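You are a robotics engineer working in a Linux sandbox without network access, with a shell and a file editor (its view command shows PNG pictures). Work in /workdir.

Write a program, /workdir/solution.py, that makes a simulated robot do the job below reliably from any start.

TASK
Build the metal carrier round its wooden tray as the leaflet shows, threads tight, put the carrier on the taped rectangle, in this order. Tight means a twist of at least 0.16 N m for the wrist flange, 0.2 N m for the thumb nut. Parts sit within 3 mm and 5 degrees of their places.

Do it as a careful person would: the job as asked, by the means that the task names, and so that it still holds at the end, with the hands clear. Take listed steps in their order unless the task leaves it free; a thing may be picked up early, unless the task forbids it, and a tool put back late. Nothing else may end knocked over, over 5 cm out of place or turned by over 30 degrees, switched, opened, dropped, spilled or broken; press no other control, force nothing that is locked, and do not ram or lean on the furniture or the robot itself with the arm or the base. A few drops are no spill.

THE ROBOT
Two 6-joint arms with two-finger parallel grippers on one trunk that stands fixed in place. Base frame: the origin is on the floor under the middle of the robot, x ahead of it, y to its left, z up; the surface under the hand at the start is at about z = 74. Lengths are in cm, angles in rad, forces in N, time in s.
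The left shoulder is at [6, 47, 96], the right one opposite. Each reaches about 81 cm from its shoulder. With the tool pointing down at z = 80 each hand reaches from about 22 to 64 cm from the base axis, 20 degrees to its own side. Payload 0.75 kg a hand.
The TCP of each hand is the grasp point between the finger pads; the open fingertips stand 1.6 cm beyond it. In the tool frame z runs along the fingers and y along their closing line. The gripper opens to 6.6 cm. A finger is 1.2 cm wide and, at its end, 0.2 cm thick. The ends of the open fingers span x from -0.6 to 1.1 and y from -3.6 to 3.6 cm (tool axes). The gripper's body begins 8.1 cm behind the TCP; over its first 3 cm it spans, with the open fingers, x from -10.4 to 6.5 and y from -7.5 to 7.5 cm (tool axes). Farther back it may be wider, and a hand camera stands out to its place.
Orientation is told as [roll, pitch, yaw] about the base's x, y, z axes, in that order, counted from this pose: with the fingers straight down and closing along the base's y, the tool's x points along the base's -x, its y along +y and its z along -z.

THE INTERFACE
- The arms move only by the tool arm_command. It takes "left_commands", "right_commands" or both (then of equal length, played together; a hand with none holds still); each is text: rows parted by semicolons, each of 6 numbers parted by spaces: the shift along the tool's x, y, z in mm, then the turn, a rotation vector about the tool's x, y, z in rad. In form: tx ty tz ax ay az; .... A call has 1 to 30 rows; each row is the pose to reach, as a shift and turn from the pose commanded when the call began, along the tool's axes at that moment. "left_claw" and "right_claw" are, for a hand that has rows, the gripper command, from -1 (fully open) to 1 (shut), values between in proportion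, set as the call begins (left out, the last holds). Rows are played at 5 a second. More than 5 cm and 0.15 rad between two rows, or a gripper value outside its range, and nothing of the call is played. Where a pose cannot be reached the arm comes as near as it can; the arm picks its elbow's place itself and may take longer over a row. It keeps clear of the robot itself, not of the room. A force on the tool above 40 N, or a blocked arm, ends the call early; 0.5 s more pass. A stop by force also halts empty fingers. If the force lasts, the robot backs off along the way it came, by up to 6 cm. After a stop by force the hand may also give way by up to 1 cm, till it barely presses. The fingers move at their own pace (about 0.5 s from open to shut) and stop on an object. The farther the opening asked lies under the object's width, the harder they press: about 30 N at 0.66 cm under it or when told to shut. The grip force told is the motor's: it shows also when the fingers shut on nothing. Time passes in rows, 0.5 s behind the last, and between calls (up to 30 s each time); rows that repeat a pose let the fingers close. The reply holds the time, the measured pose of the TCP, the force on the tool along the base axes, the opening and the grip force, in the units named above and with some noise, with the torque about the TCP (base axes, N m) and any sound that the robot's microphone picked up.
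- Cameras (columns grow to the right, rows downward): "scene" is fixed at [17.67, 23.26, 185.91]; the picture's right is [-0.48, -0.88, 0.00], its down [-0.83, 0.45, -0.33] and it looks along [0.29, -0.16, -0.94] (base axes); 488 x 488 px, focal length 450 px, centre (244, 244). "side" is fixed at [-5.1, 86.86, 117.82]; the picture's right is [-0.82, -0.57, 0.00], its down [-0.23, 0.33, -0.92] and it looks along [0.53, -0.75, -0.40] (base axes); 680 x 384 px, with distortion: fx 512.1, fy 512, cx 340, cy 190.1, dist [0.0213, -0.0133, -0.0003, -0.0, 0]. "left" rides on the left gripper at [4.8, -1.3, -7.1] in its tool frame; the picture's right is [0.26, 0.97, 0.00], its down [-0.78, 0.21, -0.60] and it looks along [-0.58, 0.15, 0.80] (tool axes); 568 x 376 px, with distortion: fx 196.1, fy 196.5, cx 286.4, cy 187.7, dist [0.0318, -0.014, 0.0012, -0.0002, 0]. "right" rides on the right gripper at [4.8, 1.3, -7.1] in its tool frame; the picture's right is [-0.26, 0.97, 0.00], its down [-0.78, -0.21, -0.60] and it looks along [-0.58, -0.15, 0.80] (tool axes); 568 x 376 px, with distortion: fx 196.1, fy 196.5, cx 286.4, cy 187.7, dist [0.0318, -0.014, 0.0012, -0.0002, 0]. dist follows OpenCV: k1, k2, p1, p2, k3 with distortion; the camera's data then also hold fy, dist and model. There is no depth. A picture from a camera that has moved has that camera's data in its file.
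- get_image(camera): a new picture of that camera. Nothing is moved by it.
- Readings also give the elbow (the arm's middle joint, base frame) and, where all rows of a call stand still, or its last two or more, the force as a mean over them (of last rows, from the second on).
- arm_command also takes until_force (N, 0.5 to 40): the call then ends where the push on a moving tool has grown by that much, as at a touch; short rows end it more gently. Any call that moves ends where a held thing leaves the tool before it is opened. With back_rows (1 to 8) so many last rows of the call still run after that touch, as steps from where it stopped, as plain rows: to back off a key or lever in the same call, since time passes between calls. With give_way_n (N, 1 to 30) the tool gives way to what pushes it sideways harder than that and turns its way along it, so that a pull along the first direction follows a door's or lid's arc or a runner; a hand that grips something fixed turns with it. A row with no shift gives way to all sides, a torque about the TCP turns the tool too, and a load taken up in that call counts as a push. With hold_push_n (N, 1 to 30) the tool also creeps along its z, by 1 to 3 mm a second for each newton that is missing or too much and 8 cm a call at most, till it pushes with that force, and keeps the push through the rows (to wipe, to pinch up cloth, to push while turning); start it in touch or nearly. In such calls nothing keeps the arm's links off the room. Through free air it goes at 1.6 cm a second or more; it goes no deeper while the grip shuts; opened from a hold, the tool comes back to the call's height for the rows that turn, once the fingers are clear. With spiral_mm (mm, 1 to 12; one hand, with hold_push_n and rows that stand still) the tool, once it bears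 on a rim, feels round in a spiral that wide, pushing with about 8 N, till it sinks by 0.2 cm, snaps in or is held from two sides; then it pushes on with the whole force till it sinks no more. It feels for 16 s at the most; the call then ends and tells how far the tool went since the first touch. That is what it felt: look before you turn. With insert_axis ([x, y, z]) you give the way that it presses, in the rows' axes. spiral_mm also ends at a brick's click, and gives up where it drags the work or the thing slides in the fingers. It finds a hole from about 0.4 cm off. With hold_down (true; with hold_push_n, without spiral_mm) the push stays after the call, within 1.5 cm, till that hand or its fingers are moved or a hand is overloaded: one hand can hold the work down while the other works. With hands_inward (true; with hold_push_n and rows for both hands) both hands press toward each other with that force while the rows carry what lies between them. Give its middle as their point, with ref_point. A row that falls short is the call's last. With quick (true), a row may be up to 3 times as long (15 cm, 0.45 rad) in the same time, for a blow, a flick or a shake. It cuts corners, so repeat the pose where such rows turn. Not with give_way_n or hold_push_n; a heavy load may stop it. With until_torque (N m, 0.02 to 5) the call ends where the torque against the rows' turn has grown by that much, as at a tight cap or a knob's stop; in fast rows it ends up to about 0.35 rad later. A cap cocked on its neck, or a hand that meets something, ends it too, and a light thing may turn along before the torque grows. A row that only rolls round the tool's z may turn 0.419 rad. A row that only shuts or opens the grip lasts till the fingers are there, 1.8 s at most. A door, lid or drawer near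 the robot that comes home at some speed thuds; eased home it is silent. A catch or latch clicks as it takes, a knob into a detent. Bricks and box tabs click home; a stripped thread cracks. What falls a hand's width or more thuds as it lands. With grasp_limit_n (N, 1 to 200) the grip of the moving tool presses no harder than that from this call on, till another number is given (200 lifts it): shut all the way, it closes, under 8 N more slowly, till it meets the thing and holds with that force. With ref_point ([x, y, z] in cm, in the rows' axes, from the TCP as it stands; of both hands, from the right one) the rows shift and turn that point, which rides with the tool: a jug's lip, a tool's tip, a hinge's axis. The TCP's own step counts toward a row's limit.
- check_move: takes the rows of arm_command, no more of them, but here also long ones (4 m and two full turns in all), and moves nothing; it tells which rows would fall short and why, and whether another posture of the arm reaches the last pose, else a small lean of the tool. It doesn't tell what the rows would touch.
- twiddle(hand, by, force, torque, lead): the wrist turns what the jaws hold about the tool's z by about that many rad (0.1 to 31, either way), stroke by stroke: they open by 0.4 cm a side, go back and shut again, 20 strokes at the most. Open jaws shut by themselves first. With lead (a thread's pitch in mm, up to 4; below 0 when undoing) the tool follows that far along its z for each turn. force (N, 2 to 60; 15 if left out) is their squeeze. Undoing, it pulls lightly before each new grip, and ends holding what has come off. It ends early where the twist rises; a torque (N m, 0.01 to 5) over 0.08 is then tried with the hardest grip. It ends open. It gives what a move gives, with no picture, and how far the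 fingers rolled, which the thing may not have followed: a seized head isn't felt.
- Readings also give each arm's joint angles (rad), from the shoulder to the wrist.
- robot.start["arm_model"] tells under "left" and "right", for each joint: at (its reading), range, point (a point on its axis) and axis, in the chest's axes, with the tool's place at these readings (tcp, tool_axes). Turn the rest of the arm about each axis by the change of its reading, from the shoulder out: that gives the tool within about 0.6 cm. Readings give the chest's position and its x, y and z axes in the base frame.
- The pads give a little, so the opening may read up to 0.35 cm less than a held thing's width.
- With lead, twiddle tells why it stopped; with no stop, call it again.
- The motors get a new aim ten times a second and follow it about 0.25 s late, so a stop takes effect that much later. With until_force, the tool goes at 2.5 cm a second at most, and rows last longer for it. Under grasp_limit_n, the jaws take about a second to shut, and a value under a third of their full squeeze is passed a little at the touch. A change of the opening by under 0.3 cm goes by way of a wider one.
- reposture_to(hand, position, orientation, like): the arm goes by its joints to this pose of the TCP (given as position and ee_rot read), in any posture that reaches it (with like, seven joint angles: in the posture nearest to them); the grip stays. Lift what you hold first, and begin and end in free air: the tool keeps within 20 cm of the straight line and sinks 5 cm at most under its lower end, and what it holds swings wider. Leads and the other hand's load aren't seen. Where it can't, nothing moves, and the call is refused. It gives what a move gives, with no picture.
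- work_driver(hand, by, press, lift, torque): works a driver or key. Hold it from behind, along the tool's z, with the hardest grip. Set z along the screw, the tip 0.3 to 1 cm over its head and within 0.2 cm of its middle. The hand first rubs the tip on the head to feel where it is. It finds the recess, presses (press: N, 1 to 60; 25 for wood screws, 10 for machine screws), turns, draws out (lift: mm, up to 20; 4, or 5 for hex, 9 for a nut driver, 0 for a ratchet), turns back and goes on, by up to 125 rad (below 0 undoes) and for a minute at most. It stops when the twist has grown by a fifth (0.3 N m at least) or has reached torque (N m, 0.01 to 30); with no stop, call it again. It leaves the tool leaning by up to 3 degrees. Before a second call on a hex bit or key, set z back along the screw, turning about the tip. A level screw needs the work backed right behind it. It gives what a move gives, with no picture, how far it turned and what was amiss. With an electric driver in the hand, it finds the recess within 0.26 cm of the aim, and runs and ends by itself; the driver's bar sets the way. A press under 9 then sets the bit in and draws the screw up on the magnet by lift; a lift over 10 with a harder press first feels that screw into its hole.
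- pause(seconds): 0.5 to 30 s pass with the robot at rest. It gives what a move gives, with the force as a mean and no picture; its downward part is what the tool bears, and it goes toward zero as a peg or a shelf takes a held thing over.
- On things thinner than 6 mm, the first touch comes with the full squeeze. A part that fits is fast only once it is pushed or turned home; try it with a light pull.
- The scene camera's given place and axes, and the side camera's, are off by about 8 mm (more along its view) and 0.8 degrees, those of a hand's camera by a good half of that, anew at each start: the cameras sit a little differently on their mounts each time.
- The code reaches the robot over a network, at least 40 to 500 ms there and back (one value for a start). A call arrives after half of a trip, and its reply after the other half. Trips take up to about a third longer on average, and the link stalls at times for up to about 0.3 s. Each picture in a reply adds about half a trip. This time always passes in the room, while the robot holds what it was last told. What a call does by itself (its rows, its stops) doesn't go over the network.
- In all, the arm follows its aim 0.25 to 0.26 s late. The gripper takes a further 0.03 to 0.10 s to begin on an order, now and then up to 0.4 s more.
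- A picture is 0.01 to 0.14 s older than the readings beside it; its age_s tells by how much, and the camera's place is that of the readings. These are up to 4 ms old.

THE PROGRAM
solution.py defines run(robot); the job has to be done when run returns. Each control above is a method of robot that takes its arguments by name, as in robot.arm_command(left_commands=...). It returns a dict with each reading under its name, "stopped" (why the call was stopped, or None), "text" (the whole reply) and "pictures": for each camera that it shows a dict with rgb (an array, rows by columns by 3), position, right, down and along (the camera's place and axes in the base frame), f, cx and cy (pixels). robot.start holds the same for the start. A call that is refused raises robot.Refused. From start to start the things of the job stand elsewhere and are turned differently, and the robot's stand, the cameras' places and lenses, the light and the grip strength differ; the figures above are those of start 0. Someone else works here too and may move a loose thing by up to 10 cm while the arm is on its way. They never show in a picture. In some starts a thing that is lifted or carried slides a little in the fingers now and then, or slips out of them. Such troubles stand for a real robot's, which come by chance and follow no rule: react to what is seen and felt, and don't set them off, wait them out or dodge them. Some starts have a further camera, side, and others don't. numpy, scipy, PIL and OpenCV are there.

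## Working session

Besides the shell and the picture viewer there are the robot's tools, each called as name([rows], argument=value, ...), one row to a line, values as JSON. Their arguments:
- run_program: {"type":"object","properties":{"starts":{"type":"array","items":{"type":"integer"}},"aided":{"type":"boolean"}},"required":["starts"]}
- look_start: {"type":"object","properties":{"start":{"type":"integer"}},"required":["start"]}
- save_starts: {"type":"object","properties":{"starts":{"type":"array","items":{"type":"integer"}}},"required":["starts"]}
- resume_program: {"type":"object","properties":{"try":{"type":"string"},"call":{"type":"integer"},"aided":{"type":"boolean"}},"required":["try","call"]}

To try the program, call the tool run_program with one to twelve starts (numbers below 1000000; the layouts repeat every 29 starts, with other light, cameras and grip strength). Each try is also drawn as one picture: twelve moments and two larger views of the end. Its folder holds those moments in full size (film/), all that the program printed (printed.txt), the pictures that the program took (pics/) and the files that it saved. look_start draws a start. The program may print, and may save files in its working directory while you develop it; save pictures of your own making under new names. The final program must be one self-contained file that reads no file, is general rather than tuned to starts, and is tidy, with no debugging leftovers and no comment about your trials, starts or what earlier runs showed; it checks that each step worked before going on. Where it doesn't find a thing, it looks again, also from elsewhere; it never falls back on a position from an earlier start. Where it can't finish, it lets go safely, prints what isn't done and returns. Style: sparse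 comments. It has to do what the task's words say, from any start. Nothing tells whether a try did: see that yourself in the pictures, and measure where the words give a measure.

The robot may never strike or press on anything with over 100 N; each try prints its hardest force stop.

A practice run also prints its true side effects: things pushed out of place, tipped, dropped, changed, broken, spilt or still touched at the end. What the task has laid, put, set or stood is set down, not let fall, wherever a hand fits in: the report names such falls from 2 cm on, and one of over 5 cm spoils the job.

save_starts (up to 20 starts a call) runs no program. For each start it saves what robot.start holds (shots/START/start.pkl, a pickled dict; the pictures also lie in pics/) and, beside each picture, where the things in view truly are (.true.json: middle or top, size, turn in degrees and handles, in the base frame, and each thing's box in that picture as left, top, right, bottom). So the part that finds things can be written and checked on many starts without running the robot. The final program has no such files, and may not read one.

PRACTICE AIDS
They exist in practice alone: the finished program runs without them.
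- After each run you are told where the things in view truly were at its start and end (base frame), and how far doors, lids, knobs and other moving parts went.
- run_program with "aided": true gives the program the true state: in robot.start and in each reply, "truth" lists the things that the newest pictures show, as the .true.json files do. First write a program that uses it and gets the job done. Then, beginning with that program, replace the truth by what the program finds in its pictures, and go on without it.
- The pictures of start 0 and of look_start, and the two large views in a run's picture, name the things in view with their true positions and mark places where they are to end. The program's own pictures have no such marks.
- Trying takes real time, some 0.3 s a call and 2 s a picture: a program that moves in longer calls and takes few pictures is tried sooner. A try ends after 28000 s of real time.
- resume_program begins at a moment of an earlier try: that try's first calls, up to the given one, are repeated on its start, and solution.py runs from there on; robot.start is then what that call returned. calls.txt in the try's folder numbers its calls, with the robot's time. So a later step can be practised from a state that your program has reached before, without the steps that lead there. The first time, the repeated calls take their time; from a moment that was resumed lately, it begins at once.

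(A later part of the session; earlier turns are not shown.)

```bash
cd /workdir; cat src/h_bench.py src/l_run.py
```

```text
# ---------------------------------------------------------------- finding things

ENDS, ACROSS, ROUND = (0, PI), (-PI / 2, PI / 2), np.arange(24) * PI / 12
IN_GROOVE = spread(0.12, 0.1, 0.03, 0.001, 0.008, 0.018)
SLIDING, ASTRAY = spread(0.5, 0, 0.5, 0, 0.1, 0), spread(0.2, 0.2, 0.3, 0.03, 0.03, 0.03)
FALLEN = {"cartridge": spread(0.9, 0.2, 0.45, 0.001, 0.06, 0.05), "plate": spread(0.08, 1.2, 0.3, 0.02, 0.03, 0.02)}


class Bench:
    """The things on the table, and what the cameras tell of them."""

    def __init__(self, robot):
        self.robot, self.sightings, self.mistakes = robot, [], []
        self.left, self.right = self.arms = [Arm(robot, name) for name in SHOULDER]
        self.scene = Eye("scene", View(robot.start["pictures"]["scene"]).told)
        self.things, self.stand, self.table = [], stand_shape(), np.zeros((0, 2))
        self.parked, self.carrying = set(), None

        def make(name, shape, period, count=1, weight=0.3, side=0.0):
            made = [Thing(name, shape, period, weight, side) for _ in range(count)]
            self.things += made
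            return made if count > 1 else made[0]

        self.leaflet = make("leaflet", leaflet_shape(), 2 * PI)
        self.tape = make("rectangle", tape_shape(), PI)
        self.carrier = make("carrier", carrier_shape(), 2 * PI)
        self.tray = make("tray", tray_shape(), PI, weight=0.8)
        self.pad = make("pad", pad_shape(), PI)
        self.rack = make("rack", rack_shape(), PI)
        self.head = make("head", head_shape(), PI, weight=4.0)
        self.flange = make("flange", flange_shape(), 0, side=1.17)
        self.nuts = make("nut", nut_shape(), 0, 2, side=PI / 2)
        self.couplers = make("coupler", coupler_shape(), 0, 2, side=PI / 2)
        self.cartridges = make("cartridge", cartridge_shape(), 2 * PI, 5, 0.6)
        self.plates = make("plate", plate_shape(), PI, 2, 1.6)
        for i, cartridge in enumerate(self.cartridges):
            cartridge.ride(self.pad, Pose((0, PITCH * (i - 2), 1.37)), IN_GROOVE)
        for side, plate in zip(SIDES, self.plates):
            plate.ride(self.rack, Pose((2.5 * side, 0, 1)), spread(0.05, 0.25, 0.03, 0.003, 0.02, 0.01))
        self.nooks = [(t.name, t.base, t.rel) for t in self.cartridges + self.plates]

    def placed(self, *but):
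        return [t for t in self.things if t.known and not any(t.on(b) for b in but)]

    def loose(self):
        return [t for t in (self.head, self.flange, *self.nuts, *self.couplers) if t.mark]

    @contextlib.contextmanager
    def supposing(self, *built):
        """Takes (thing, seat) pairs as built in; this and all that is done to the things is undone afterwards."""
        saved = [(t, dict(vars(t))) for t in self.things]
        for thing, seat in built:
            thing.ride(seat.base, seat.rel, seat.play)
        try:
            yield
        finally:
            for thing, state in saved:
                vars(thing).update(state)

    def picture(self, eye):
        view = View(self.robot.get_image(camera=eye.name)["pictures"][eye.name])
        view.eye, view.q = eye, eye.angles_of(view)
        return view

    def screens(self, view, cam, pose, radius, *but):
        """What may hide a thing of that size and pose, in the camera's frame."""
        out, back, to = [], cam.inv, pose.p - cam.p
        for arm in self.arms:
            if arm is view.eye or arm not in self.parked:
                out.append(((finger_shape if arm is view.eye else hand_shape)(round(arm.width, 1)), back @ arm.pose, 0.12))
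        for t in self.placed():
            d = t.pose.p - cam.p
            gap = norm(d - np.clip(d @ to / (to @ to), 0, 1) * to)
            if t not in but and len(t.shape.solids) and gap < radius + t.radius:
                out.append((t.shape, back @ t.pose, 0.06))
        return out

    def fit(self, view, thing, pose, cov, whole=False):
        """Fits a thing near a pose with that covariance; whole takes in what rides on it."""
        cam, J = view.eye.camera(view.q)
        riders = [t for t in self.things if t.base is thing]
        shape = thing.shape
        if whole and riders:
            shape = Shape().add(shape, Pose())
            shape.spots = thing.shape.spots
            for t in riders:
                shape.add(t.shape, t.rel)
        J = lever(pose.p - cam.p) @ J
        if thing.base is view.eye:
            J[:, :6] = 0
        doubt = 2 * J @ view.eye.cov @ J.T + spread(0.03, 0.03, 0.05, 0.002, 0.002, 0.002)
        others = self.screens(view, cam, pose, thing.radius, thing, *riders)
        others += [(t.shape, cam.inv @ pose @ t.rel, 0.06) for t in riders if not whole]
        fit = Fit(view, shape, cam.inv @ pose, turned(cov + doubt, cam.R.T), others)
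        fit.pose, fit.doubt = cam @ fit.rel, doubt
        return fit

    def record(self, view, mark, fit):
        self.sightings.append(Sighting(view, mark, fit))
        recent = [s for s in self.sightings[:-90] if s.mark is None or any(t.mark is s.mark for t in self.things)]
        self.sightings = recent + self.sightings[-90:]
        adjust([*self.arms, self.scene], self.sightings)

    def candidates(self, view, thing, near):
        """Fits at the places whose colours suit the thing best. A cartridge may lie on top of other things."""
        cam, lying = view.eye.camera(view.q)[0], thing in self.cartridges
        step = 0.5 if thing.side else 0.7 if lying else 1.3
        at = grid(np.arange(16, 100, step), np.arange(-85, 80, step), [TABLE + 0.5 + 0.6 * lying])
        at = at[view.inside(view.project(cam.inv(at)), -20 * (not thing.side)) & (cam.inv(at)[:, 2] > 5)]
        if view.eye is not self.scene:
            at = at[norm(at - cam.p, axis=1) < 52 + thing.radius]
        if thing.last is not None:
            at = at[self.inland(at) > -1.5]
        if near is not None:
            at = at[norm((at - near)[:, :2], axis=1) < 7]
        taken = boxes_of((t.shape, t.pose) for t in self.placed(thing))
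        for _ in range(3 * lying * bool(len(at))):
            at[box_gaps(taken, at[:, None], 0) < 0.7, 2] += 1
        at = at[box_gaps(taken, at[:, None], 0) > 0.4] if len(at) else at
        if not len(at):
            return []
        maps = view.soften("colours", max(1, round(0.5 * step * view.f[0] / np.median(norm(at - cam.p, axis=1)))))
        at[:, 2] = at[:, 2] + 0.1 if lying else TABLE
        yaws = np.arange(0, max(thing.period, 0.1) - 0.01, PI / (6 if thing.side else 18))
        scores = np.array([tint(view, thing.shape.spots, cam.inv @ Pose(at, Rz(yaw)), maps) for yaw in yaws]).ravel()
        tried = np.c_[np.tile(at, (len(yaws), 1)), np.repeat(yaws, len(at))]
        best = np.argsort(-scores)[:3000]
        count = 10 if lying else 5 if near is None else 3
        best = best[peaks(tried[best] * (1, 1, 0, 8 * (not thing.side)), scores[best], 3.0, count)]
        cov = spread(0.8 * step, 0.8 * step, 0.01, 0.001, 0.001, (0.2 if thing.side else 0.08) if thing.period else 0.001)
        cov += lying * spread(0.4, 0.4, 0.5, 0.05, 0.05, 0)
        fits = [self.fit(view, thing, Pose(tried[i, :3], Rz(yaw)), cov, True) for i in best if scores[i] > 0.55
                for yaw in (yaws if thing.side else tried[i, 3:])]
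        return [fit for fit in fits if not lying or box_gaps(taken, fit.pose(thing.shape.balls()[:, :3]), 0) > 0]

    def nestled(self, view, thing):
        """Fits in the empty places that are made for such a thing, each with its base."""
        out, like = [], [t.pose.p for t in self.placed() if t.name == thing.name]
        for name, base, rel in self.nooks:
            if name == thing.name and base.known and all(norm(p - base.pose(rel.p)) > 1.5 for p in like):
                if not thing.side or norm((base.pose(rel.p) - thing.last)[:2]) < 2.5:
                    cov = turned(FALLEN.get(name, 4 * ASTRAY), base.pose.R)
                    out += [(self.fit(view, thing, base.pose @ rel @ Pose(R=Rz(yaw)), cov), base)
                            for yaw in ENDS[:1 + (thing.period > PI)]]
        return out

    def credible(self, view, thing, fit, nested, ease):
        """Shiny metal that lies on its side mirrors the table, so less of its outline shows."""
        part, share, both_ways = (0.35, 0.78, 1.55) if thing in self.cartridges else (0.35, 0.65, 1.45)
        if thing.side and view.eye is self.scene:
            part, share, both_ways = 0.5, 0.65, 1.7
        elif thing.side:
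            part, share, both_ways = 0.6, 0.88 if nested else 0.58 if thing.period else 0.78, 1.55
        return fit.part > part and fit.share > share - ease and (nested or fit.share + fit.tint > both_ways - ease)

    def hunt(self, view, thing, ease=0.0, near=None):
        """Looks for a thing all over a picture, or near a point."""
        thing.tip(0.0)
        nested = self.nestled(view, thing) if thing.origin and near is None and view.eye is not self.scene else []
        found = [(fit, base, 0.0) for fit, base in nested if self.credible(view, thing, fit, True, ease)]
        for tilt in (0.0, thing.side, PI) if thing.side and thing.last is not None else [0.0] * (thing not in self.plates):
            thing.tip(tilt)
            found += [(fit, self.pad if thing in self.cartridges else None, tilt) for fit in self.candidates(view, thing, near)
                      if self.credible(view, thing, fit, False, ease)]
        if near is None:
            found = [f for f in found if all(norm(f[0].pose.p - p) > 2.5 for t, p in self.mistakes if t is thing)]
        if not found:
            return False
        away = [0 if thing.last is None else norm((fit.pose.p - thing.last)[:2]) for fit, *_ in found]
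        fit, base, tilt = found[np.argmax([fit.score - 0.004 * far for (fit, *_), far in zip(found, away)])]
        if thing.side:
            fit, base, tilt = max((f for f in found if norm(f[0].pose.p - fit.pose.p) < 2.5),
                                  key=lambda f: f[0].length * (f[0].share - 0.58))
        thing.tip(tilt)
        if base:
            thing.ride(base, base.pose.inv @ fit.pose, ASTRAY)
        else:
            thing.stand(fit.pose)
            self.record(view, thing.mark, fit)
        return True

    def spot(self, view, thing, wide=(1, 5), least=0.15, whole=False):
        """Fits a thing that should be about where it was, and moves it there; None where it does not show."""
        if thing.base is None:
            known = thing.mark.cov
            loose = spread(0.25, 0.25, 0.004, 0.0004, 0.0004, (0.06 if thing.side else 0.02) if thing.period else 0.0002)
        else:
            known, loose = np.zeros((6, 6)), turned(thing.play, thing.base.pose.R)
        held, fit = thing.base in self.arms, None
        enough = 0.68 if thing is self.tray and thing.mark and thing.last is None else 0.55  # its grooves look alike
        for k in wide:
            guess, cov, again = thing.pose, known + k * k * loose, k > wide[0]
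            if again and held:
                swing = lever(thing.rel.p - thing.base.grip.pad)
                guess, cov = guess.shifted(-0.6 * EZ), 2 * loose + turned(swing @ SLIDING @ swing.T, thing.base.pose.R)
            elif again and not thing.side:
                cov = cov + spread(0, 0, 0.2, 0.008, 0.008, 0)
            new = self.fit(view, thing, guess, cov, whole)
            if new.part < max(least, 0.12 * again):
                break
            if new.share > (fit.share + 0.05 if fit else enough) and new.share + 0.4 * new.tint > 0.85 and new.off < 5:
                fit = new
                if again and held:
                    thing.home = thing.base.pose.inv @ fit.pose
                if not held and (fit.share > 0.7 or not whole):
                    break
        if fit is None:
            return None
        if thing.base is None:
            d = fit.pose.minus(thing.pose) * (1, 1, 0, 0, 0, thing.period > 0)
            if d @ np.linalg.solve(known + fit.doubt + spread(0.07, 0.07, 1, 1, 1, 0.006), d) > 25:
                thing.stand(fit.pose)
            self.record(view, thing.mark, fit)
            reconcile([thing], [view], [(view, thing, fit)])
        else:
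            thing.put(fit.pose)
        return fit

    def measure(self, views, thing, near=None):
        """Measures a thing anew, along with what it rides on and with another stack near it."""
        stack = list(dict.fromkeys((near.stack if near else []) + thing.stack))
        fits = [(view, t, self.spot(view, t, (1.5, 4) if t.base else (1, 5), 0.015)) for view in views for t in stack]
        fits = [triple for triple in fits if triple[2]]
        reconcile(stack, views, fits)
        for some in ([thing], (near or thing).stack):
            if all(t not in some for _, t, _ in fits):
                raise Unseen(some[-1])

    def spot_fingers(self, view):
        arm = view.eye
        cam, J = arm.camera(view.q)
        J = both(cam.R.T) @ lever(arm.pose.p - cam.p) @ J[:, 6:]
        cov = J @ arm.cov[6:, 6:] @ J.T + spread(0.03, 0.03, 0.03, 0.001, 0.001, 0.001)
        fit = Fit(view, finger_shape(round(arm.width, 2)), cam.inv @ arm.pose, cov)
        if fit.share > 0.45:
            self.record(view, None, fit)

    def other(self, arm):
        return next(a for a in self.arms if a is not arm)

    def room(self, arm, *but, width=None):
        """A function of joint angles: the gap between the arm and everything but these things.

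        With a width it is for an empty hand opened so far, and the other arm is taken to be out of the way.
        """
        boxes = boxes_of([(self.stand, Pose())] + [(t.shape, t.pose) for t in self.placed(arm, *but)])
        balls = []
        if width is None:
            width = arm.width
            balls = [np.c_[(arm.pose.inv @ t.pose)(t.shape.balls()[:, :3]), t.shape.balls()[:, 3]]
                     for t in self.placed() if t.on(arm)]
            centres, radii = arm_balls(self.other(arm).name, self.other(arm).angles, OPEN)
            big = radii > 1.2
            cubes = np.tile(I3, (big.sum(), 1, 1)), centres[big], radii[big, None] + 2 * np.ones(3)
            boxes = [np.concatenate(pair) for pair in zip(boxes, cubes)]

        def gaps(q):
            out = [np.zeros(0)]
            for i in range(0, len(q), 24):
                centres, radii = arm_balls(arm.name, q[i:i + 24], width, balls)
                out.append(np.minimum(box_gaps(boxes, centres, radii), (centres[..., 2] - radii).min(-1) - TABLE))
            return np.concatenate(out)
        return gaps

    def margin(self, arm):
        J = arm.camera(arm.q)[1][:3]
        return 1.5 + min(3.5, 2 * np.sqrt(np.trace(J @ arm.cov @ J.T)))

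    def draw_in(self, arm, most):
        """Brings a heavy load nearer to the shoulder, which is too weak to raise it from afar."""
        if arm.load > HEAVY and arm.burden(arm.angles)[1] > most:
            far, bearing = grid(np.arange(1, 10), np.linspace(-1.2, 1.2, 9)).T
            poses = arm.pose.shifted(far[:, None] * (Rz(bearing) @ unit((SHOULDER[arm.name] - arm.pose.p) * (1, 1, 0))))
            q, room = joints(arm.name, poses), self.room(arm)
            free = np.minimum.accumulate(room(q).reshape(9, -1)).ravel() > min(1.2, room(arm.angles[None])[0] - 0.1)
            if free.any():
                arm.line(poses[free][np.argmin((np.maximum(arm.burden(q)[:, 1], most) + 0.003 * far)[free])], 0.8)

    def go(self, arm, goal, step=3.2):
        """Takes the tool to a pose by a free way."""
        self.parked.discard(arm)
        for i in range(3):
            self.draw_in(arm, STRENGTH - 0.05 * i)
            legs = route(arm.name, arm.angles, joints(arm.name, goal), self.room(arm), self.margin(arm))
            if legs is None:
                raise Trouble(f"the {arm.name} arm has no free way")
            if arm.follow(legs, step):
                return
            self.check_hold(arm)
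            step = 0.5 * step
        raise Trouble(f"the {arm.name} arm is held up")

    def travel(self, arm, goal):
        if self.other(arm) not in self.parked and not self.holding(self.other(arm)):
            self.park(self.other(arm))
        self.go(arm, goal, 2.4 if self.holding(arm) else 3.2)

    def holding(self, arm):
        return next((t for t in self.things if t.base is arm), None)

    def check_hold(self, arm):
        thing = self.holding(arm)
        if thing and (arm.width < 0.6 * arm.grip.width or arm.squeeze < 3):
            thing.lose()
            arm.bear(0)
            raise Trouble(f"the {thing.name} has slipped out")

    def best(self, arm, poses, cost, gap):
        """Index of the cheapest of the tool poses that the arm can take with that gap to everything, or None."""
        cost = cost + arm.strain(poses)
        order = np.argsort(cost)[:np.isfinite(cost).sum()]
        room = self.room(arm)
        for i in range(0, len(order), 24):
            some = order[i:i + 24]
            free = some[room(joints(arm.name, poses[some])) > gap]
            if len(free):
                return free[0]
        return None

    def way(self, arm, poses):
        return norm((joints(arm.name, poses) - arm.angles) * (1.5, 1.5, 1, 0.6, 0.6, 0.5), axis=-1)

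    def vantages(self, arm, point, near, far, count=1500, slant=0.3):
        """Tool poses from which the hand's camera has a point in plain view."""
        lean = rng.normal(size=(count, 3)) * (slant, slant, 0) * rng.uniform(0, 1.3, (count, 1))
        R = exp(lean) @ Rz(rng.uniform(-PI, PI, count)) @ DOWN
        sight = unit(np.c_[rng.uniform(-0.25, 0.25, count), rng.uniform(-0.55, -0.2, count), np.ones(count)])
        held = arm.mount(sight * rng.uniform(near, far, (count, 1)))
        return Pose(point - (R @ held[..., None])[..., 0], R)

    def park(self, arm, turn=0):
        """Folds the arm to where it hides little of the table from the scene camera."""
        az, radius, z = grid(-SIGN[arm.name] * np.linspace(-0.7, 0.9, 9), (21, 26), (97, 104)).T
        poses = Pose(np.c_[6 + radius * np.cos(az), SHOULDER[arm.name][1] + radius * np.sin(az), z], Rz(az) @ DOWN)
        q = joints(arm.name, poses)
        centres = np.concatenate([arm_balls(arm.name, q, OPEN)[0][:, -15:], chain(arm.name, q)[2][:, 2:4]], 1)
        eye = self.scene.mount.p
        shade = eye + (centres - eye) * (eye[2] - TABLE) / np.maximum(eye[2] - centres[..., 2:], 1)
        cost = (ramp(shade[..., 0], 14, 26) * ramp(shade[..., 0], 95, 80) * ramp(np.abs(shade[..., 1]), 68, 52)).sum(1)
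        cost = cost + 3 * ramp(np.abs(poses.p[:, 1]), 47, 33) + turn * rng.uniform(0, 30, len(q))
        i = self.best(arm, poses, cost + 0.3 * self.way(arm, poses), 3.0)
        if i is not None and self.way(arm, poses[i]) > 0.1:
            self.go(arm, poses[i])
        self.parked.add(arm)

    def outline(self, view):
        """Adds what the picture shows of the table's top."""
        xy = grid(np.arange(16, 100, 0.5), np.arange(-90, 90, 0.5))
        uv = view.project(view.eye.camera(view.q)[0].inv(np.c_[xy, np.full(len(xy), TABLE)]))
        green = (view.pick(view.colours, GROUND, uv, 0) > 0.8).astype(np.uint8).reshape(-1, 360)
        green = cv2.morphologyEx(green, cv2.MORPH_OPEN, np.ones((7, 7), np.uint8))
        pts = np.r_[self.table, xy[green.ravel() > 0]]
        if len(pts) > 50:
            self.table = pts[ConvexHull(pts).vertices]

    def inland(self, xy):
        """How far points lie within the table's edge."""
        sides = ConvexHull(self.table).equations
        return -(xy[..., :2] @ sides[:, :2].T + sides[:, 2]).max(-1)

    def missing(self):
        return [t for t in self.things if t.base is None and t.mark is None]

    def survey(self):
        """Finds all that is missing in the scene picture, with the arms out of the way."""
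        for turn in range(3):
            if self.missing():
                for arm in self.arms:
                    self.park(arm, turn)
                view = self.picture(self.scene)
                for ease in (0.0, 0.1 * turn + 0.1):
                    for thing in self.missing():
                        self.hunt(view, thing, ease=ease)
                self.outline(view)

    def calibrate(self, arm, views=7):
        """Looks at the large things from many sides, to learn the errors of the arm's readings."""
        large = [t for t in (self.carrier, self.tray, self.head, self.rack) if t.mark]
        good = 0
        for i in range(2 * views):
            far = norm([(t.pose.p - SHOULDER[arm.name])[:2] for t in large], axis=1)
            target = large[np.argmin(far + rng.uniform(0, 25, len(large)) * (i > 0) - 20 * (np.arange(len(large)) == 0))]
            poses = self.vantages(arm, target.pose.p + EZ, 24, 38, 600)
            poses = poses[np.isfinite(arm.strain(poses))]
            news = [np.linalg.slogdet(np.eye(6) + np.diag([400] * 3 + [2e5] * 3) @ J @ arm.cov @ J.T)[1]
                    for J in (arm.camera(q)[1] for q in joints(arm.name, poses))]
            k = self.best(arm, poses, 1.5 * self.way(arm, poses) - 2 * np.array(news), self.margin(arm) + 1)
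            if k is None:
                continue
            self.travel(arm, poses[k])
            view = self.picture(arm)
            if good < 3:
                self.spot_fingers(view)
            if self.spot(view, target, least=0.3):
                good += 1
                for thing in (self.tape, self.flange, *large, *self.nuts):
                    if thing is not target and thing.mark and norm(thing.pose.p - arm.pose.p) < 32:
                        self.spot(view, thing, (1,), 0.4)
            if good == views:
                return
        raise Trouble(f"the {arm.name} camera does not make out the parts")

    def approach(self, point, near, far, arms, slant=0.3, rate=lambda sights: 4 * (1 - unit(sights)[:, 2])):
        """Brings the camera of one of the arms to where it sees a point well; rate judges the lines of sight."""
        for more, arm in itertools.product((0, 10), arms):
            poses = self.vantages(arm, point, near + more, far + more, int(16000 * slant ** 2), slant)
            poses = poses[np.isfinite(arm.strain(poses))]
            eyes = poses(arm.mount.p)
            cost = self.way(arm, poses) + rate(eyes - point)
            screens = [(t.shape, t.pose) for t in self.placed() if t.radius > 5 and 2 < norm((t.pose.p - point)[:2]) < 30]
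            for shape, pose in screens + [(hand_shape(OPEN), self.other(arm).pose)] * bool(self.holding(self.other(arm))):
                cost += 6 * shape.hides(pose.inv(point + 3 * EZ), pose.inv(eyes), 0.3)
            k = self.best(arm, poses, cost, self.margin(arm) + 0.5)
            if k is not None:
                self.travel(arm, poses[k])
                return arm
        return None

    def look(self, point, near=16, far=26):
        """A picture of a point from the hand that gets there more easily, or None."""
        arms = sorted(self.arms, key=lambda a: norm(point - SHOULDER[a.name]) + 10 * (a in self.parked))
        arm = self.approach(point, near, far, [a for a in arms if not self.holding(a)])
        return arm and self.picture(arm)

    def confirm(self, thing, ease=0.0):
        """A close view that shows a thing where it is thought to be, or None. It also shows how a round part lies."""
        for _ in range(3):
            at, tilt = thing.pose.p, thing.tilt
            view = self.look(at + EZ, 14 + thing.radius, 22 + thing.radius)
            if not view or not (self.hunt(view, thing, ease, at) if thing.side and thing.mark else
                                self.spot(view, thing, least=0.25, whole=True)):
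                thing.tip(tilt)
            elif norm(thing.pose.p - at) < 3:
                return view
        return None

    def dismiss(self, thing):
        """What was taken for the thing is something else."""
        self.mistakes.append((thing, thing.pose.p))
        thing.base = thing.mark = None

    def search(self, thing):
        """Views that may show a thing: round its last places, from the scene camera, then all over the table."""
        for at in 2 * [at for at in (thing.last, thing.origin and thing.origin.p) if at is not None]:
            yield self.look(np.r_[at[:2] + rng.normal(size=2), TABLE], 24, 34)
        for turn in range(2):
            for arm in self.arms:
                self.park(arm, turn)
            yield self.picture(self.scene)
        for x, y in grid((46, 28, 64), (0, 26, 52, -26, -52)):
            yield self.look(vec(x, y, TABLE), 28, 38)

    def find(self, thing):
        for ease in (0.0, 0.15):
            self.mistakes = [m for m in self.mistakes if not (ease and thing.side)]
            for view in filter(None, self.search(thing)):
                if self.hunt(view, thing, ease):
                    again = self.confirm(thing, ease)
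                    if again and thing.base:
                        with contextlib.suppress(Unseen):
                            self.measure([view, again], thing)
                        thing.home = thing.rel
                    if again:
                        return
                    self.dismiss(thing)
        raise Lost(f"the {thing.name} is nowhere to be seen")


def run(robot):
    job = Job(robot)
    steps = job.steps()
    for i, (_, step) in enumerate(steps):
        try:
            step()
        except (Trouble, robot.Refused) as trouble:
            job.undone += [f"{', '.join(name for name, _ in steps[i:])} ({trouble})"]
            break
    job.withdraw()
    print("Not done: " + "; ".join(job.undone) if job.undone else "The carrier is built and stands on the rectangle.")
```

```bash
cd /workdir; cat lg.sh; W=170 ./lg.sh 18 44 2 330 470 | head -120
```

```text
#!/bin/bash
# lg.sh RUN START [level] [from call] [to call]
f=runs/$(printf %03d $((10#$1)))_start$2/log.txt; pat='\] \*'; [ "$3" = 2 ] && pat='\] (\*|  [a-z<])'; [ "$3" = 3 ] && pat='\]'
grep -E "^\[[0-9]+ .*$pat" $f | grep -vE "> stops so far[^|]*$" | awk -v a=${4:-0} -v b=${5:-99999} '{n=substr($1,2)+0; if(n>=a&&n<=b)print}' | sed -E 's/ +/ /g; s/\[ /[/g; s/ \]/]/g; s/74\.0[01] //g; s/ t0\.[0-2]\)/)/g; s/fit pic //' | cut -c1-${W:-190}
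[333 553s p109] * installed cartridge [0.09 0.04 0.03|0.0 -0.4 0.0] T[0.21 0.18 1.7] y92 t91
[333 553s p109] * take left cartridge (40.62 29.71 75.38 y-90.1) lean0 skew0 cost0.0
[343 572s p111] taken w1.81 F[-2. 2. -10.] inhand [0.06 -0.01 0.09] T[4.77 20.07 5.3] y-4 t91
[345 576s p112] sight cartridge [0.11 -0.05 4.01|0.0 2.6 -0.2] w1.80 F[-11. 12. 1.] T[0.11 3.52 5.7] y-81 t93
[347 578s p113] sight cartridge [0.04 -0.06 2.59|0.0 0.4 -0.0] w1.80 F[-11. 10. 1.] T[0.21 3.51 4.3] y-90 t90
[347 578s p113] aligned [0.04 -0.06 2.59|0.0 0.4 -0.0]
[349 582s p113] dipped [0.03 -0.14 1.37|0.0 0.3 -0.1] w1.80 F[-3. 4. 3.] T[0.23 3.6 3.1] y-91 t90
[351 585s p113] lower True calls 2 [-0.02 0.05 0.05|0.0 0.1 -0.2] w1.79 F[2. -3. 6.] T[0.2 3.41 1.8] y-92 t90
[352 585s p114] sight cartridge [-0.22 0.04 0.13|-0.0 -1.6 -0.5] w1.79 F[2. -3. 6.] T[0.2 3.41 1.8] y-91 t90
[356 590s p115] * installed cartridge [-0.23 -0.00 0.13|-0.0 -1.3 -0.2] T[0.2 3.41 1.7] y-88 t91
[356 590s p115] * take left cartridge (33.81 29.72 75.37 y-90.1) lean0 skew0 cost0.0
[369 608s p117] taken w1.74 F[-3. 0. -10.] inhand [0.12 -0.01 0.13] T[-2.09 20.82 5.2] y-6 t91
[370 612s p117] <arm_command> stopped in row 16 (left hand): the held thing left the tool; the commanded pose is now the measured one
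[370 612s p117] * TROUBLE the cartridge has slipped out check_hold<go<travel<lodge<install<persist
[373 615s p118] hunt 117 left cartridge NO {}
[375 618s p119] hunt 118 left cartridge NO {}
[377 622s p120] hunt 119 left cartridge ('(38.19 9.88 77.68 y4.6 t2.2)', 'tilt0.0', 'sh0.79') {}
[379 625s p121] * take left cartridge (38.11 9.54 77.24 y5.2 t3.7) lean-15 skew0 cost0.2
[383 634s p122] * TROUBLE the cartridge has to be taken another way come_to<grasp<take<fetch<install<persist
[383 634s p122] * take left cartridge (38.35 9.43 76.01 y6.1 t0.8) lean-15 skew0 cost0.2
[393 646s p124] taken w1.74 F[0. -2. -8.] inhand [-0.04 -0.02 -0.] T[0.38 -0.04 5.6] y91 t91
[395 648s p125] sight cartridge [0.26 0.02 4.37|0.0 -1.5 0.3] w1.74 F[12. -11. -6.] T[0.12 6.84 5.7] y94 t91
[397 650s p126] sight cartridge [-0.10 -0.16 2.48|-0.0 2.0 0.1] w1.74 F[-11. 8. 3.] T[-0. 6.66 4.1] y99 t93
[397 650s p126] aligned [-0.10 -0.16 2.48|-0.0 2.0 0.1]
[399 654s p126] dipped [-0.04 0.08 1.41|-0.0 0.5 0.0] w1.74 F[-0. 1. 2.] T[0.02 6.85 3.1] y94 t91
[401 657s p126] lower True calls 2 [0.01 -0.06 0.07|-0.0 -0.3 -0.1] w1.74 F[2. -2. 4.] T[0.01 6.75 1.7] y91 t91
[402 657s p127] sight cartridge [0.08 -0.05 0.09|-0.0 -0.7 -0.3] w1.74 F[2. -2. 4.] T[0.01 6.75 1.7] y91 t91
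[406 663s p128] * installed cartridge [0.04 -0.21 0.08|-0.0 -0.5 -0.2] T[-0. 6.66 1.7] y92 t91
[406 663s p128] * STEP 5 the side plates
[406 663s p128] * take left plate (54.88 23.93 75.00 y7.1) lean15 skew0 cost0.8
[415 683s p130] taken w0.34 F[-1. 0. -8.] inhand [-0.02 -0.00 -0.11|-0.0 0.1 -0.0] T[23.28 12.46 8.5] y1 t0
[418 693s p130] watch 1 dist 25 [-0.47 -0.62 0.63]
[420 693s p132] sight plate [0.12 -0.25 4.65|0.2 -0.2 -0.7] w0.34 F[9. -11. -1.] T[-8.01 -0.32 12.6] y-1 t0
[423 696s p134] sight plate [0.05 -0.12 3.30|-0.4 -0.0 -0.3] w0.34 F[1. -3. 3.] T[-8.09 -0.11 11.3] y0 t0
[423 696s p134] aligned [0.05 -0.12 3.30|-0.4 -0.0 -0.3]
[426 698s p136] sight plate [0.13 -0.24 2.86|-0.5 0.0 -0.1] w0.34 F[-4. 5. 1.] T[-8. -0.22 10.9] y0 t0
[426 698s p136] aligned [0.13 -0.24 2.86|-0.5 0.0 -0.1]
[427 700s p136] dipped [0.03 -0.00 1.88|0.4 0.4 -0.2] w0.34 F[0. 1. 2.] T[-8.08 -0.01 9.9] y0 t1
[430 705s p136] lower True calls 3 [0.03 -0.08 -0.07|-0.0 -0.0 -0.2] w0.34 F[1. 2. 11.] T[-8.08 -0.01 7.9] y0 t0
[432 705s p138] sight plate [0.01 -0.02 -0.02|0.1 0.0 -0.2] w0.34 F[1. 2. 11.] T[-8.08 -0.01 7.9] y0 t0
[437 710s p140] * installed plate [0.06 -0.03 -0.05|-0.0 -0.1 -0.2] T[-8.08 -0.01 7.9] y0 t0
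[437 710s p140] * take left plate (59.92 24.49 75.00 y6.9) lean30 skew0 cost1.9
[446 729s p142] taken w0.35 F[-2. 0. -9.] inhand [0.07 0.04 -0.09|-0.2 -0.0 -0.0] T[23.5 12.64 12.4] y1 t0
[449 741s p142] watch 1 dist 24 [-0.53 -0.55 0.65]
[451 741s p144] sight plate [0.52 -0.63 5.17|-0.7 -1.1 -0.2] w0.35 F[3. 0. 3.] T[8.47 -0.63 13.1] y0 t1
[454 743s p146] sight plate [0.09 -0.11 3.23|-0.4 -0.3 0.1] w0.35 F[3. -2. 4.] T[8.14 -0.09 11.2] y0 t0
[454 743s p146] aligned [0.09 -0.11 3.23|-0.4 -0.3 0.1]
[456 747s p146] dipped [-0.00 0.03 1.82|0.3 0.6 0.0] w0.35 F[-4. 3. 2.] T[8.15 0.01 9.8] y0 t1
[459 753s p146] lower True calls 3 [0.06 -0.05 -0.04|-0.0 -0.1 -0.1] w0.35 F[3. -2. 5.] T[8.04 -0.07 7.9] y0 t0
[461 753s p148] sight plate [-0.03 -0.05 -0.01|0.1 0.1 -0.2] w0.35 F[3. -2. 5.] T[8.04 -0.07 7.9] y0 t0
[467 759s p150] * installed plate [-0.01 -0.03 -0.02|0.1 -0.0 -0.0] T[8.04 -0.07 7.9] y0 t0
[467 759s p150] * STEP 6 the head
[467 759s p150] * take right head (41.43 -48.10 y64.7) lean0 skew0 cost0.0
```

```bash
cd /workdir; cat vw.py | head -60; cat sn.py; ls runs/018_start44/ | head -50
```

```text
# vw.py RUN:START:pic[,pic..][:r|a|c] ... [s=scale] [c=cols]   r raw, a all believed things, default = fits; add z to crop to the last fit
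from ba import *
def show(spec,s):
    run,st,pics,*mode=spec.split(':'); mode=(mode or [''])[0]; d=loadrun('%03d_start%s'%(int(run),st)); out=[]
    for i in map(int,pics.split(',')):
        v=view_of(d,i); S=v.p['state']
        fits={f['i']:f for f in v.p['fits']}
        items=[(SH(S[j][0]),Pose(*f['rel'])) for j,f in fits.items()]
        if 'a' in mode: items=[(SH(n),v.cam.inv@Pose(*T)) for n,T in S if T is not None]
        if 'l' in mode: items=items[-1:]
        crop=None
        if 'z' in mode:
            sh,rel=items[-1]; uv=v.project(rel(visible(v,sh,rel,v.fing)[:,:3])); a=np.maximum(uv.min(0)-25,0).astype(int); b=(uv.max(0)+25).astype(int); crop=(*a,*b)
        out.append(lab(draw(v,[] if 'r' in mode else items,s,crop,v.fing,col=(255,255,0),gam=.75),'%s p%d'%(st,i)))
    return out
if __name__=='__main__':
    o=dict(a.split('=') for a in sys.argv[1:] if '=' in a)
    ims=[i for a in sys.argv[1:] if '=' not in a for i in show(a,int(o.get('s',1)))]
    mont(ims,int(o.get('c',min(len(ims),3 if o.get('s','1')=='1' else 2))))
from dev import *
class _R: Refused=ValueError
def load(run,s,n):
    class Un(pickle.Unpickler):
        def persistent_load(self,p): return _R() if p=='robot' else globals()[p]
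    return Un(open('/workdir/runs/%03d_start%d/snap%04d.pkl'%(run,s,n),'rb')).load()
def nearest(B,arm,q=None,k=4):
    q=arm.angles if q is None else q
    balls=[np.c_[(arm.pose.inv@t.pose)(t.shape.balls()[:,:3]),t.shape.balls()[:,3]] for t in B.placed() if t.on(arm)]
    c,r=arm_balls(arm.name,q,arm.width,balls); tool=chain(arm.name,q)[0]; out=[]
    for t in B.placed(arm):
        if len(t.shape.boxes):
            g=box_gaps(boxes_of([(t.shape,t.pose)]),c[:,None],r[:,None]); i=g.argmin(); out.append((round(float(g[i]),2),t.name,np.round(tool.inv(c[i]),1),np.round(t.pose.inv(c[i]),1)))
    return sorted(out,key=lambda o:o[0])[:k]
calls.txt
data.pkl
film
film.png
log.txt
pics
printed.txt
snap0092.pkl
snap0145.pkl
snap0185.pkl
snap0242.pkl
snap0370.pkl
snap0383.pkl
snap0406.pkl
snap0467.pkl
snap0548.pkl
snap0777.pkl
snap0848.pkl
snap0938.pkl
snap0941.pkl
snap0943.pkl
snap0945.pkl
snap0947.pkl
snap0949.pkl
snap0951.pkl
snap0953.pkl
snap0955.pkl
solution.py
```

```bash
cd /workdir; python vw.py 18:44:117,118,119:r s=1 c=2; W=170 ./lg.sh 18 44 1 0 330 | head -40;  W=170 ./lg.sh 18 44 1 770 945
```

```text
[0 0s p0] * STEP 0 finding the parts
[92 148s p42] * STEP 1 room for the tray
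[94 152s p43] * take right flange (36.48 -15.42 y0.0) lean0 skew0 cost0.0
[110 177s p47] * set_down flange (30.00 0.50 y0.0) -> (30.00 0.32 73.89 y0.0)
[110 177s p47] * take right nut (31.55 -26.35 y0.2) lean-15 skew0 cost0.2
[127 204s p51] * set_down nut (30.00 6.50 y120.0) -> (29.96 6.48 73.97 y119.4)
[145 240s p55] * drag (57.16 -16.96 y-80.0) for (39.50 -16.50 y-94.9) -> (40.09 -16.88 74.05 y-97.2) [([39.9, -16.4, 82.9], -97.0)]
[145 240s p55] * STEP 2 the tray
[145 240s p55] * take left tray (45.69 7.17 y88.0) lean-45 skew0 cost2.3
[185 298s p67] * installed tray [0.14 0.04 -0.06|0.2 0.0 0.1] T[0.01 0.01 1.5] y0 t0
[185 298s p67] * STEP 3 room for building
[185 298s p67] * take left nut (30.19 6.39 y119.3) lean0 skew0 cost0.0
[205 340s p72] * set_down nut (40.00 40.50 y0.0) -> (39.99 40.48 y0.2)
[207 343s p73] * take left flange (30.12 0.40 y-0.1) lean0 skew0 cost0.0
[223 372s p77] * set_down flange (46.00 42.50 y0.0) -> (45.76 42.50 73.93 y0.1)
[242 409s p82] * drag (40.30 -16.96 y-97.2) for (38.00 10.50 y7.6) -> (38.11 9.73 74.02 y5.2) [([38.0, 9.5, 82.9], 6.0)]
[242 409s p82] * STEP 4 the cartridges
[242 409s p82] * take left cartridge (47.33 29.77 75.37 y-90.0) lean-15 skew0 cost0.2
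[264 447s p88] * installed cartridge [-0.14 0.27 0.07|0.0 -1.7 0.1] T[0.21 -6.37 1.7] y93 t91
[264 447s p88] * take left cartridge (37.16 29.72 75.37 y-90.1) lean0 skew0 cost0.0
[287 482s p94] * installed cartridge [-0.45 0.12 0.25|0.0 -1.3 0.1] T[0.27 -3.45 1.7] y-87 t91
[287 482s p94] * take left cartridge (43.99 29.66 75.38 y-90.2) lean-15 skew0 cost0.2
[776 1338s p208] * wrench nut 0.30 True T[9.73 -0.01 16.9] y65 t0 H17.7 t0
[777 1338s p209] * STEP 8 the flange
[777 1338s p209] * take left flange (45.73 42.51 y0.1) lean0 skew0 cost0.0
[798 1371s p215] * installed flange [-0.02 0.09 0.48|-0.4 0.5 0.0] T[-0.03 0.01 21.1] y-100 t0
[831 1436s p221] * screwed flange (-1.0, 0.0) [0.00 0.00 0.15|0.0 0.0 0.0] T[0.03 0.01 20.6] y-101 t0 H17.7 t0
[847 1461s p223] * wrench flange 0.42 True T[0.08 0.02 20.6] y-116 t0 H17.7 t0
[848 1461s p224] * STEP 9 the couplers
[848 1461s p224] * take left coupler (61.96 38.00 y0.4) lean0 skew0 cost1.3
[890 1538s p230] * click True w2.59 F[-4. 4. -2.] T[-5.51 0.05 20.1] y-81 t0
[894 1543s p231] * installed coupler [-0.17 0.01 -0.06|0.0 -0.0 0.0] T[-5.51 0.05 20.1] y-81 t0
[894 1543s p231] * take left coupler (68.86 10.69 y0.3) lean-51 skew0 cost4.1
[911 1573s p235] * set_down coupler (56.00 34.50 y-60.0) -> (56.03 34.59 74.02 y-59.7)
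[911 1573s p235] * take left coupler (56.03 34.59 74.02 y-59.7) lean0 skew0 cost0.0
[934 1617s p239] * click True w2.56 F[-5. 6. -3.] T[5.55 0.08 20.1] y-116 t0
[938 1622s p240] * installed coupler [-0.04 -0.08 -0.09|0.0 -0.0 0.0] T[5.55 0.08 20.1] y-116 t0
[938 1622s p240] * STEP 10 the carrier onto the rectangle
[941 1631s p241] * TROUBLE neither hand gets at the carrier's handles drag<deliver<persist
[943 1632s p242] * TROUBLE neither hand gets at the carrier's handles drag<deliver<persist
[945 1634s p243] * TROUBLE neither hand gets at the carrier's handles drag<deliver<persist
```

View /workdir/v/a.png

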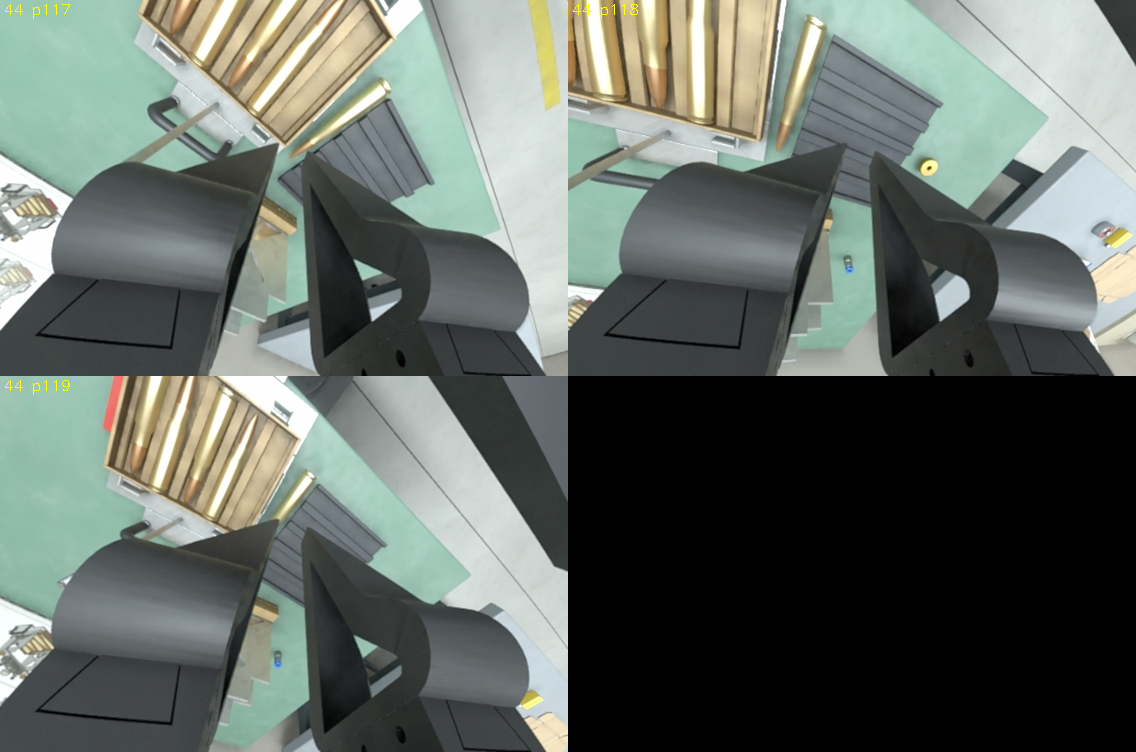

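```bash
cd /workdir; ls hh*.py; cat hh3.py 2>/dev/null | head -40; sed -n 1,40p ba.py; cat dev.py | head -40
```

```text
hh.py
hh1.py
hh2.py
hh3.py
hh4.py
hh5.py
hh6.py
from hh import *
R=pickle.load(open('hh.pkl','rb')); cl=lambda t:0 if t<.3 else 2 if t>2.6 else 1
def items(name,far):
    out=[]; D={}
    for r in R:
        if r['name']!=name or not r['vis'] or r['dist']>far: continue
        k=cl(np.radians(r['tt'])); f=max((f for f in r['fits'] if f['true'] and cl(f['tilt'])==k and f['part']>.9),key=lambda f:f['share'],default=None)
        if f and f['share']>.5:
            d=D.setdefault(r['s'],None) or loadrun('016_start%d'%r['s']); D[r['s']]=d; v=view_of(d,r['i'])
            out.append([v,Pose(*f['rel'])@tipped(SH(name),f['tilt'])[0],v.fing])
    return out
if __name__=='__main__':
    n=sys.argv[1]; I=items(n,26.5); D=bundle(I,MAKE[n],prior=(.15,.15,.15,.03),zprior=.3)
    show(I[::max(1,len(I)//12)][:12],MAKE[n](**D),cols=8,W=200,gam=.8)
from dev import *
import inspect
from scipy.spatial import cKDTree
MAKE=dict(leaflet=leaflet_shape,rectangle=tape_shape,carrier=carrier_shape,tray=tray_shape,pad=pad_shape,rack=rack_shape,head=head_shape,flange=flange_shape,nut=nut_shape,coupler=coupler_shape,cartridge=cartridge_shape,plate=plate_shape)
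_S={}
def SH(n):
    if n not in _S: _S[n]=MAKE[n]()
    return _S[n]
def loadrun(r):
    d=pickle.load(open(f'/workdir/runs/{r}/data.pkl','rb')); d['run']=r
    return d
def view_of(d,i):
    p=dict(d['pics'][i]); p['rgb']=cv2.imdecode(p['rgb'],1); v=View(p); v.p=p; v.i=i; v.run=d['run']
    x=d['x'][p['cam']] if 0 else p['x']
    m=Pose(*p['mount']).nudged(x[6:])
    v.mount=m
    v.cam=m if p['cam']=='scene' else chain(p['cam'],p['q']+x[:6])[0]@m
    v.fing=[] if p['cam']=='scene' else [(finger_shape(round(p['width'],1)),m.inv,0.12)]
    return v
def others_of(v,skip,rel=None):
    out=list(v.fing)
    fix=Pose() if rel is None else rel@(v.cam.inv@Pose(*v.p['state'][skip][1])).inv
    for j,(n,T) in enumerate(v.p['state']):
        if T is not None and j!=skip and len(SH(n).solids) and norm(T[0]-v.cam.p)<50: out.append((SH(n),fix@v.cam.inv@Pose(*T),0.06))
    return out
def collect(runs,name,far=28,part=.3):
    out=[]
    for r in runs:
        d=loadrun(r)
        for i,p in enumerate(d['pics']):
            fs={f['i']:f for f in p['fits'] if p['state'][f['i']][0]==name and f['part']>part and f['share']>.5 and norm(f['rel'][0])<far}
            if fs and p['cam']!='scene':
                v=view_of(d,i)
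                for f in fs.values():
                    rel=Pose(*f['rel']); out.append([v,rel,others_of(v,f['i'],rel)])
    return out
def dims(make): return {k:p.default for k,p in inspect.signature(make).parameters.items()}
def bundle(items,make,free=None,D=None,sig=(2,1.5,1,1,1),sd=0.3,px=2.5,prior=(.15,.15,.15,.006),fixed=(),zprior=.08):
    D0={**dims(make),**(D or {})}; D=dict(D0); free=[k for k in (free or D) if k not in fixed]; n=len(free); r0=[it[1] for it in items]
    for s in sig:
import pickle,json,sys,glob,time
for _f in sorted(glob.glob('/workdir/src/[a-k]_*.py')): exec(compile(open(_f).read(),_f,'exec'))
from mont import mont,lab
np.set_printoptions(precision=3,suppress=True,linewidth=200)
def draw(view,items,s=3,crop=None,others=(),col=(0,0,255),gam=1):
    im=cv2.resize(view.rgb[:,:,::-1],None,fx=s,fy=s,interpolation=cv2.INTER_CUBIC); allv=[np.zeros((0,2))]
    if gam!=1: im=(255*(im/255.)**gam).astype(np.uint8)
    for sh,rel in items:
        E=visible(view,sh,rel,[(a,b,-0.02) for a,b in items if b is not rel]+list(others),px=3)
        uv=(view.project(rel(E[:,:3]))+.5)*s-.5; allv.append(uv)
        for u in uv: cv2.circle(im,(int(u[0]*8),int(u[1]*8)),5,col,-1,cv2.LINE_AA,3)
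    if isinstance(crop,str):
        uv=np.vstack(allv); a=np.maximum(uv.min(0)-10*s,0).astype(int); b=(uv.max(0)+10*s).astype(int); im=im[a[1]:b[1],a[0]:b[0]]
    elif crop: im=im[crop[1]*s:crop[3]*s,crop[0]*s:crop[2]*s]
    return np.ascontiguousarray(im)
def rectify(view,rel,xr,yr,z,ppc=40,axes=(0,1,2),grid=True):
    xs=np.arange(xr[0],xr[1],1/ppc); ys=np.arange(yr[1],yr[0],-1/ppc)
    P=np.zeros((len(ys),len(xs),3)); P[...,axes[0]]=xs; P[...,axes[1]]=ys[:,None]; P[...,axes[2]]=z
    uv=view.project(P@rel.R.T+rel.p).astype(np.float32)
    im=cv2.remap(np.ascontiguousarray(view.rgb[:,:,::-1]),uv[...,0],uv[...,1],cv2.INTER_CUBIC)
    if grid:
      for x in range(int(np.ceil(xr[0])),int(xr[1])+1):
        u=int(round((x-xr[0])*ppc)); cv2.putText(im,str(x),(u-6,12),0,.4,(0,255,255),1)
        for y in range(int(np.ceil(yr[0])),int(yr[1])+1):
            v=int(round((yr[1]-y)*ppc)); cv2.drawMarker(im,(u,v),(255,0,255),0,5)
      for y in range(int(np.ceil(yr[0])),int(yr[1])+1): cv2.putText(im,str(y),(0,int((yr[1]-y)*ppc)+4),0,.4,(0,255,255),1)
    return im
def tpose(t):
    T=flat(*t.get('centre',t.get('top'))[:2],np.radians(t['yaw']))
    return T@Pose((0,.7,0)) if t['name']=='carrier' else T
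def start(s): return pickle.load(open(f'/workdir/shots/{s}/start.pkl','rb'))
```

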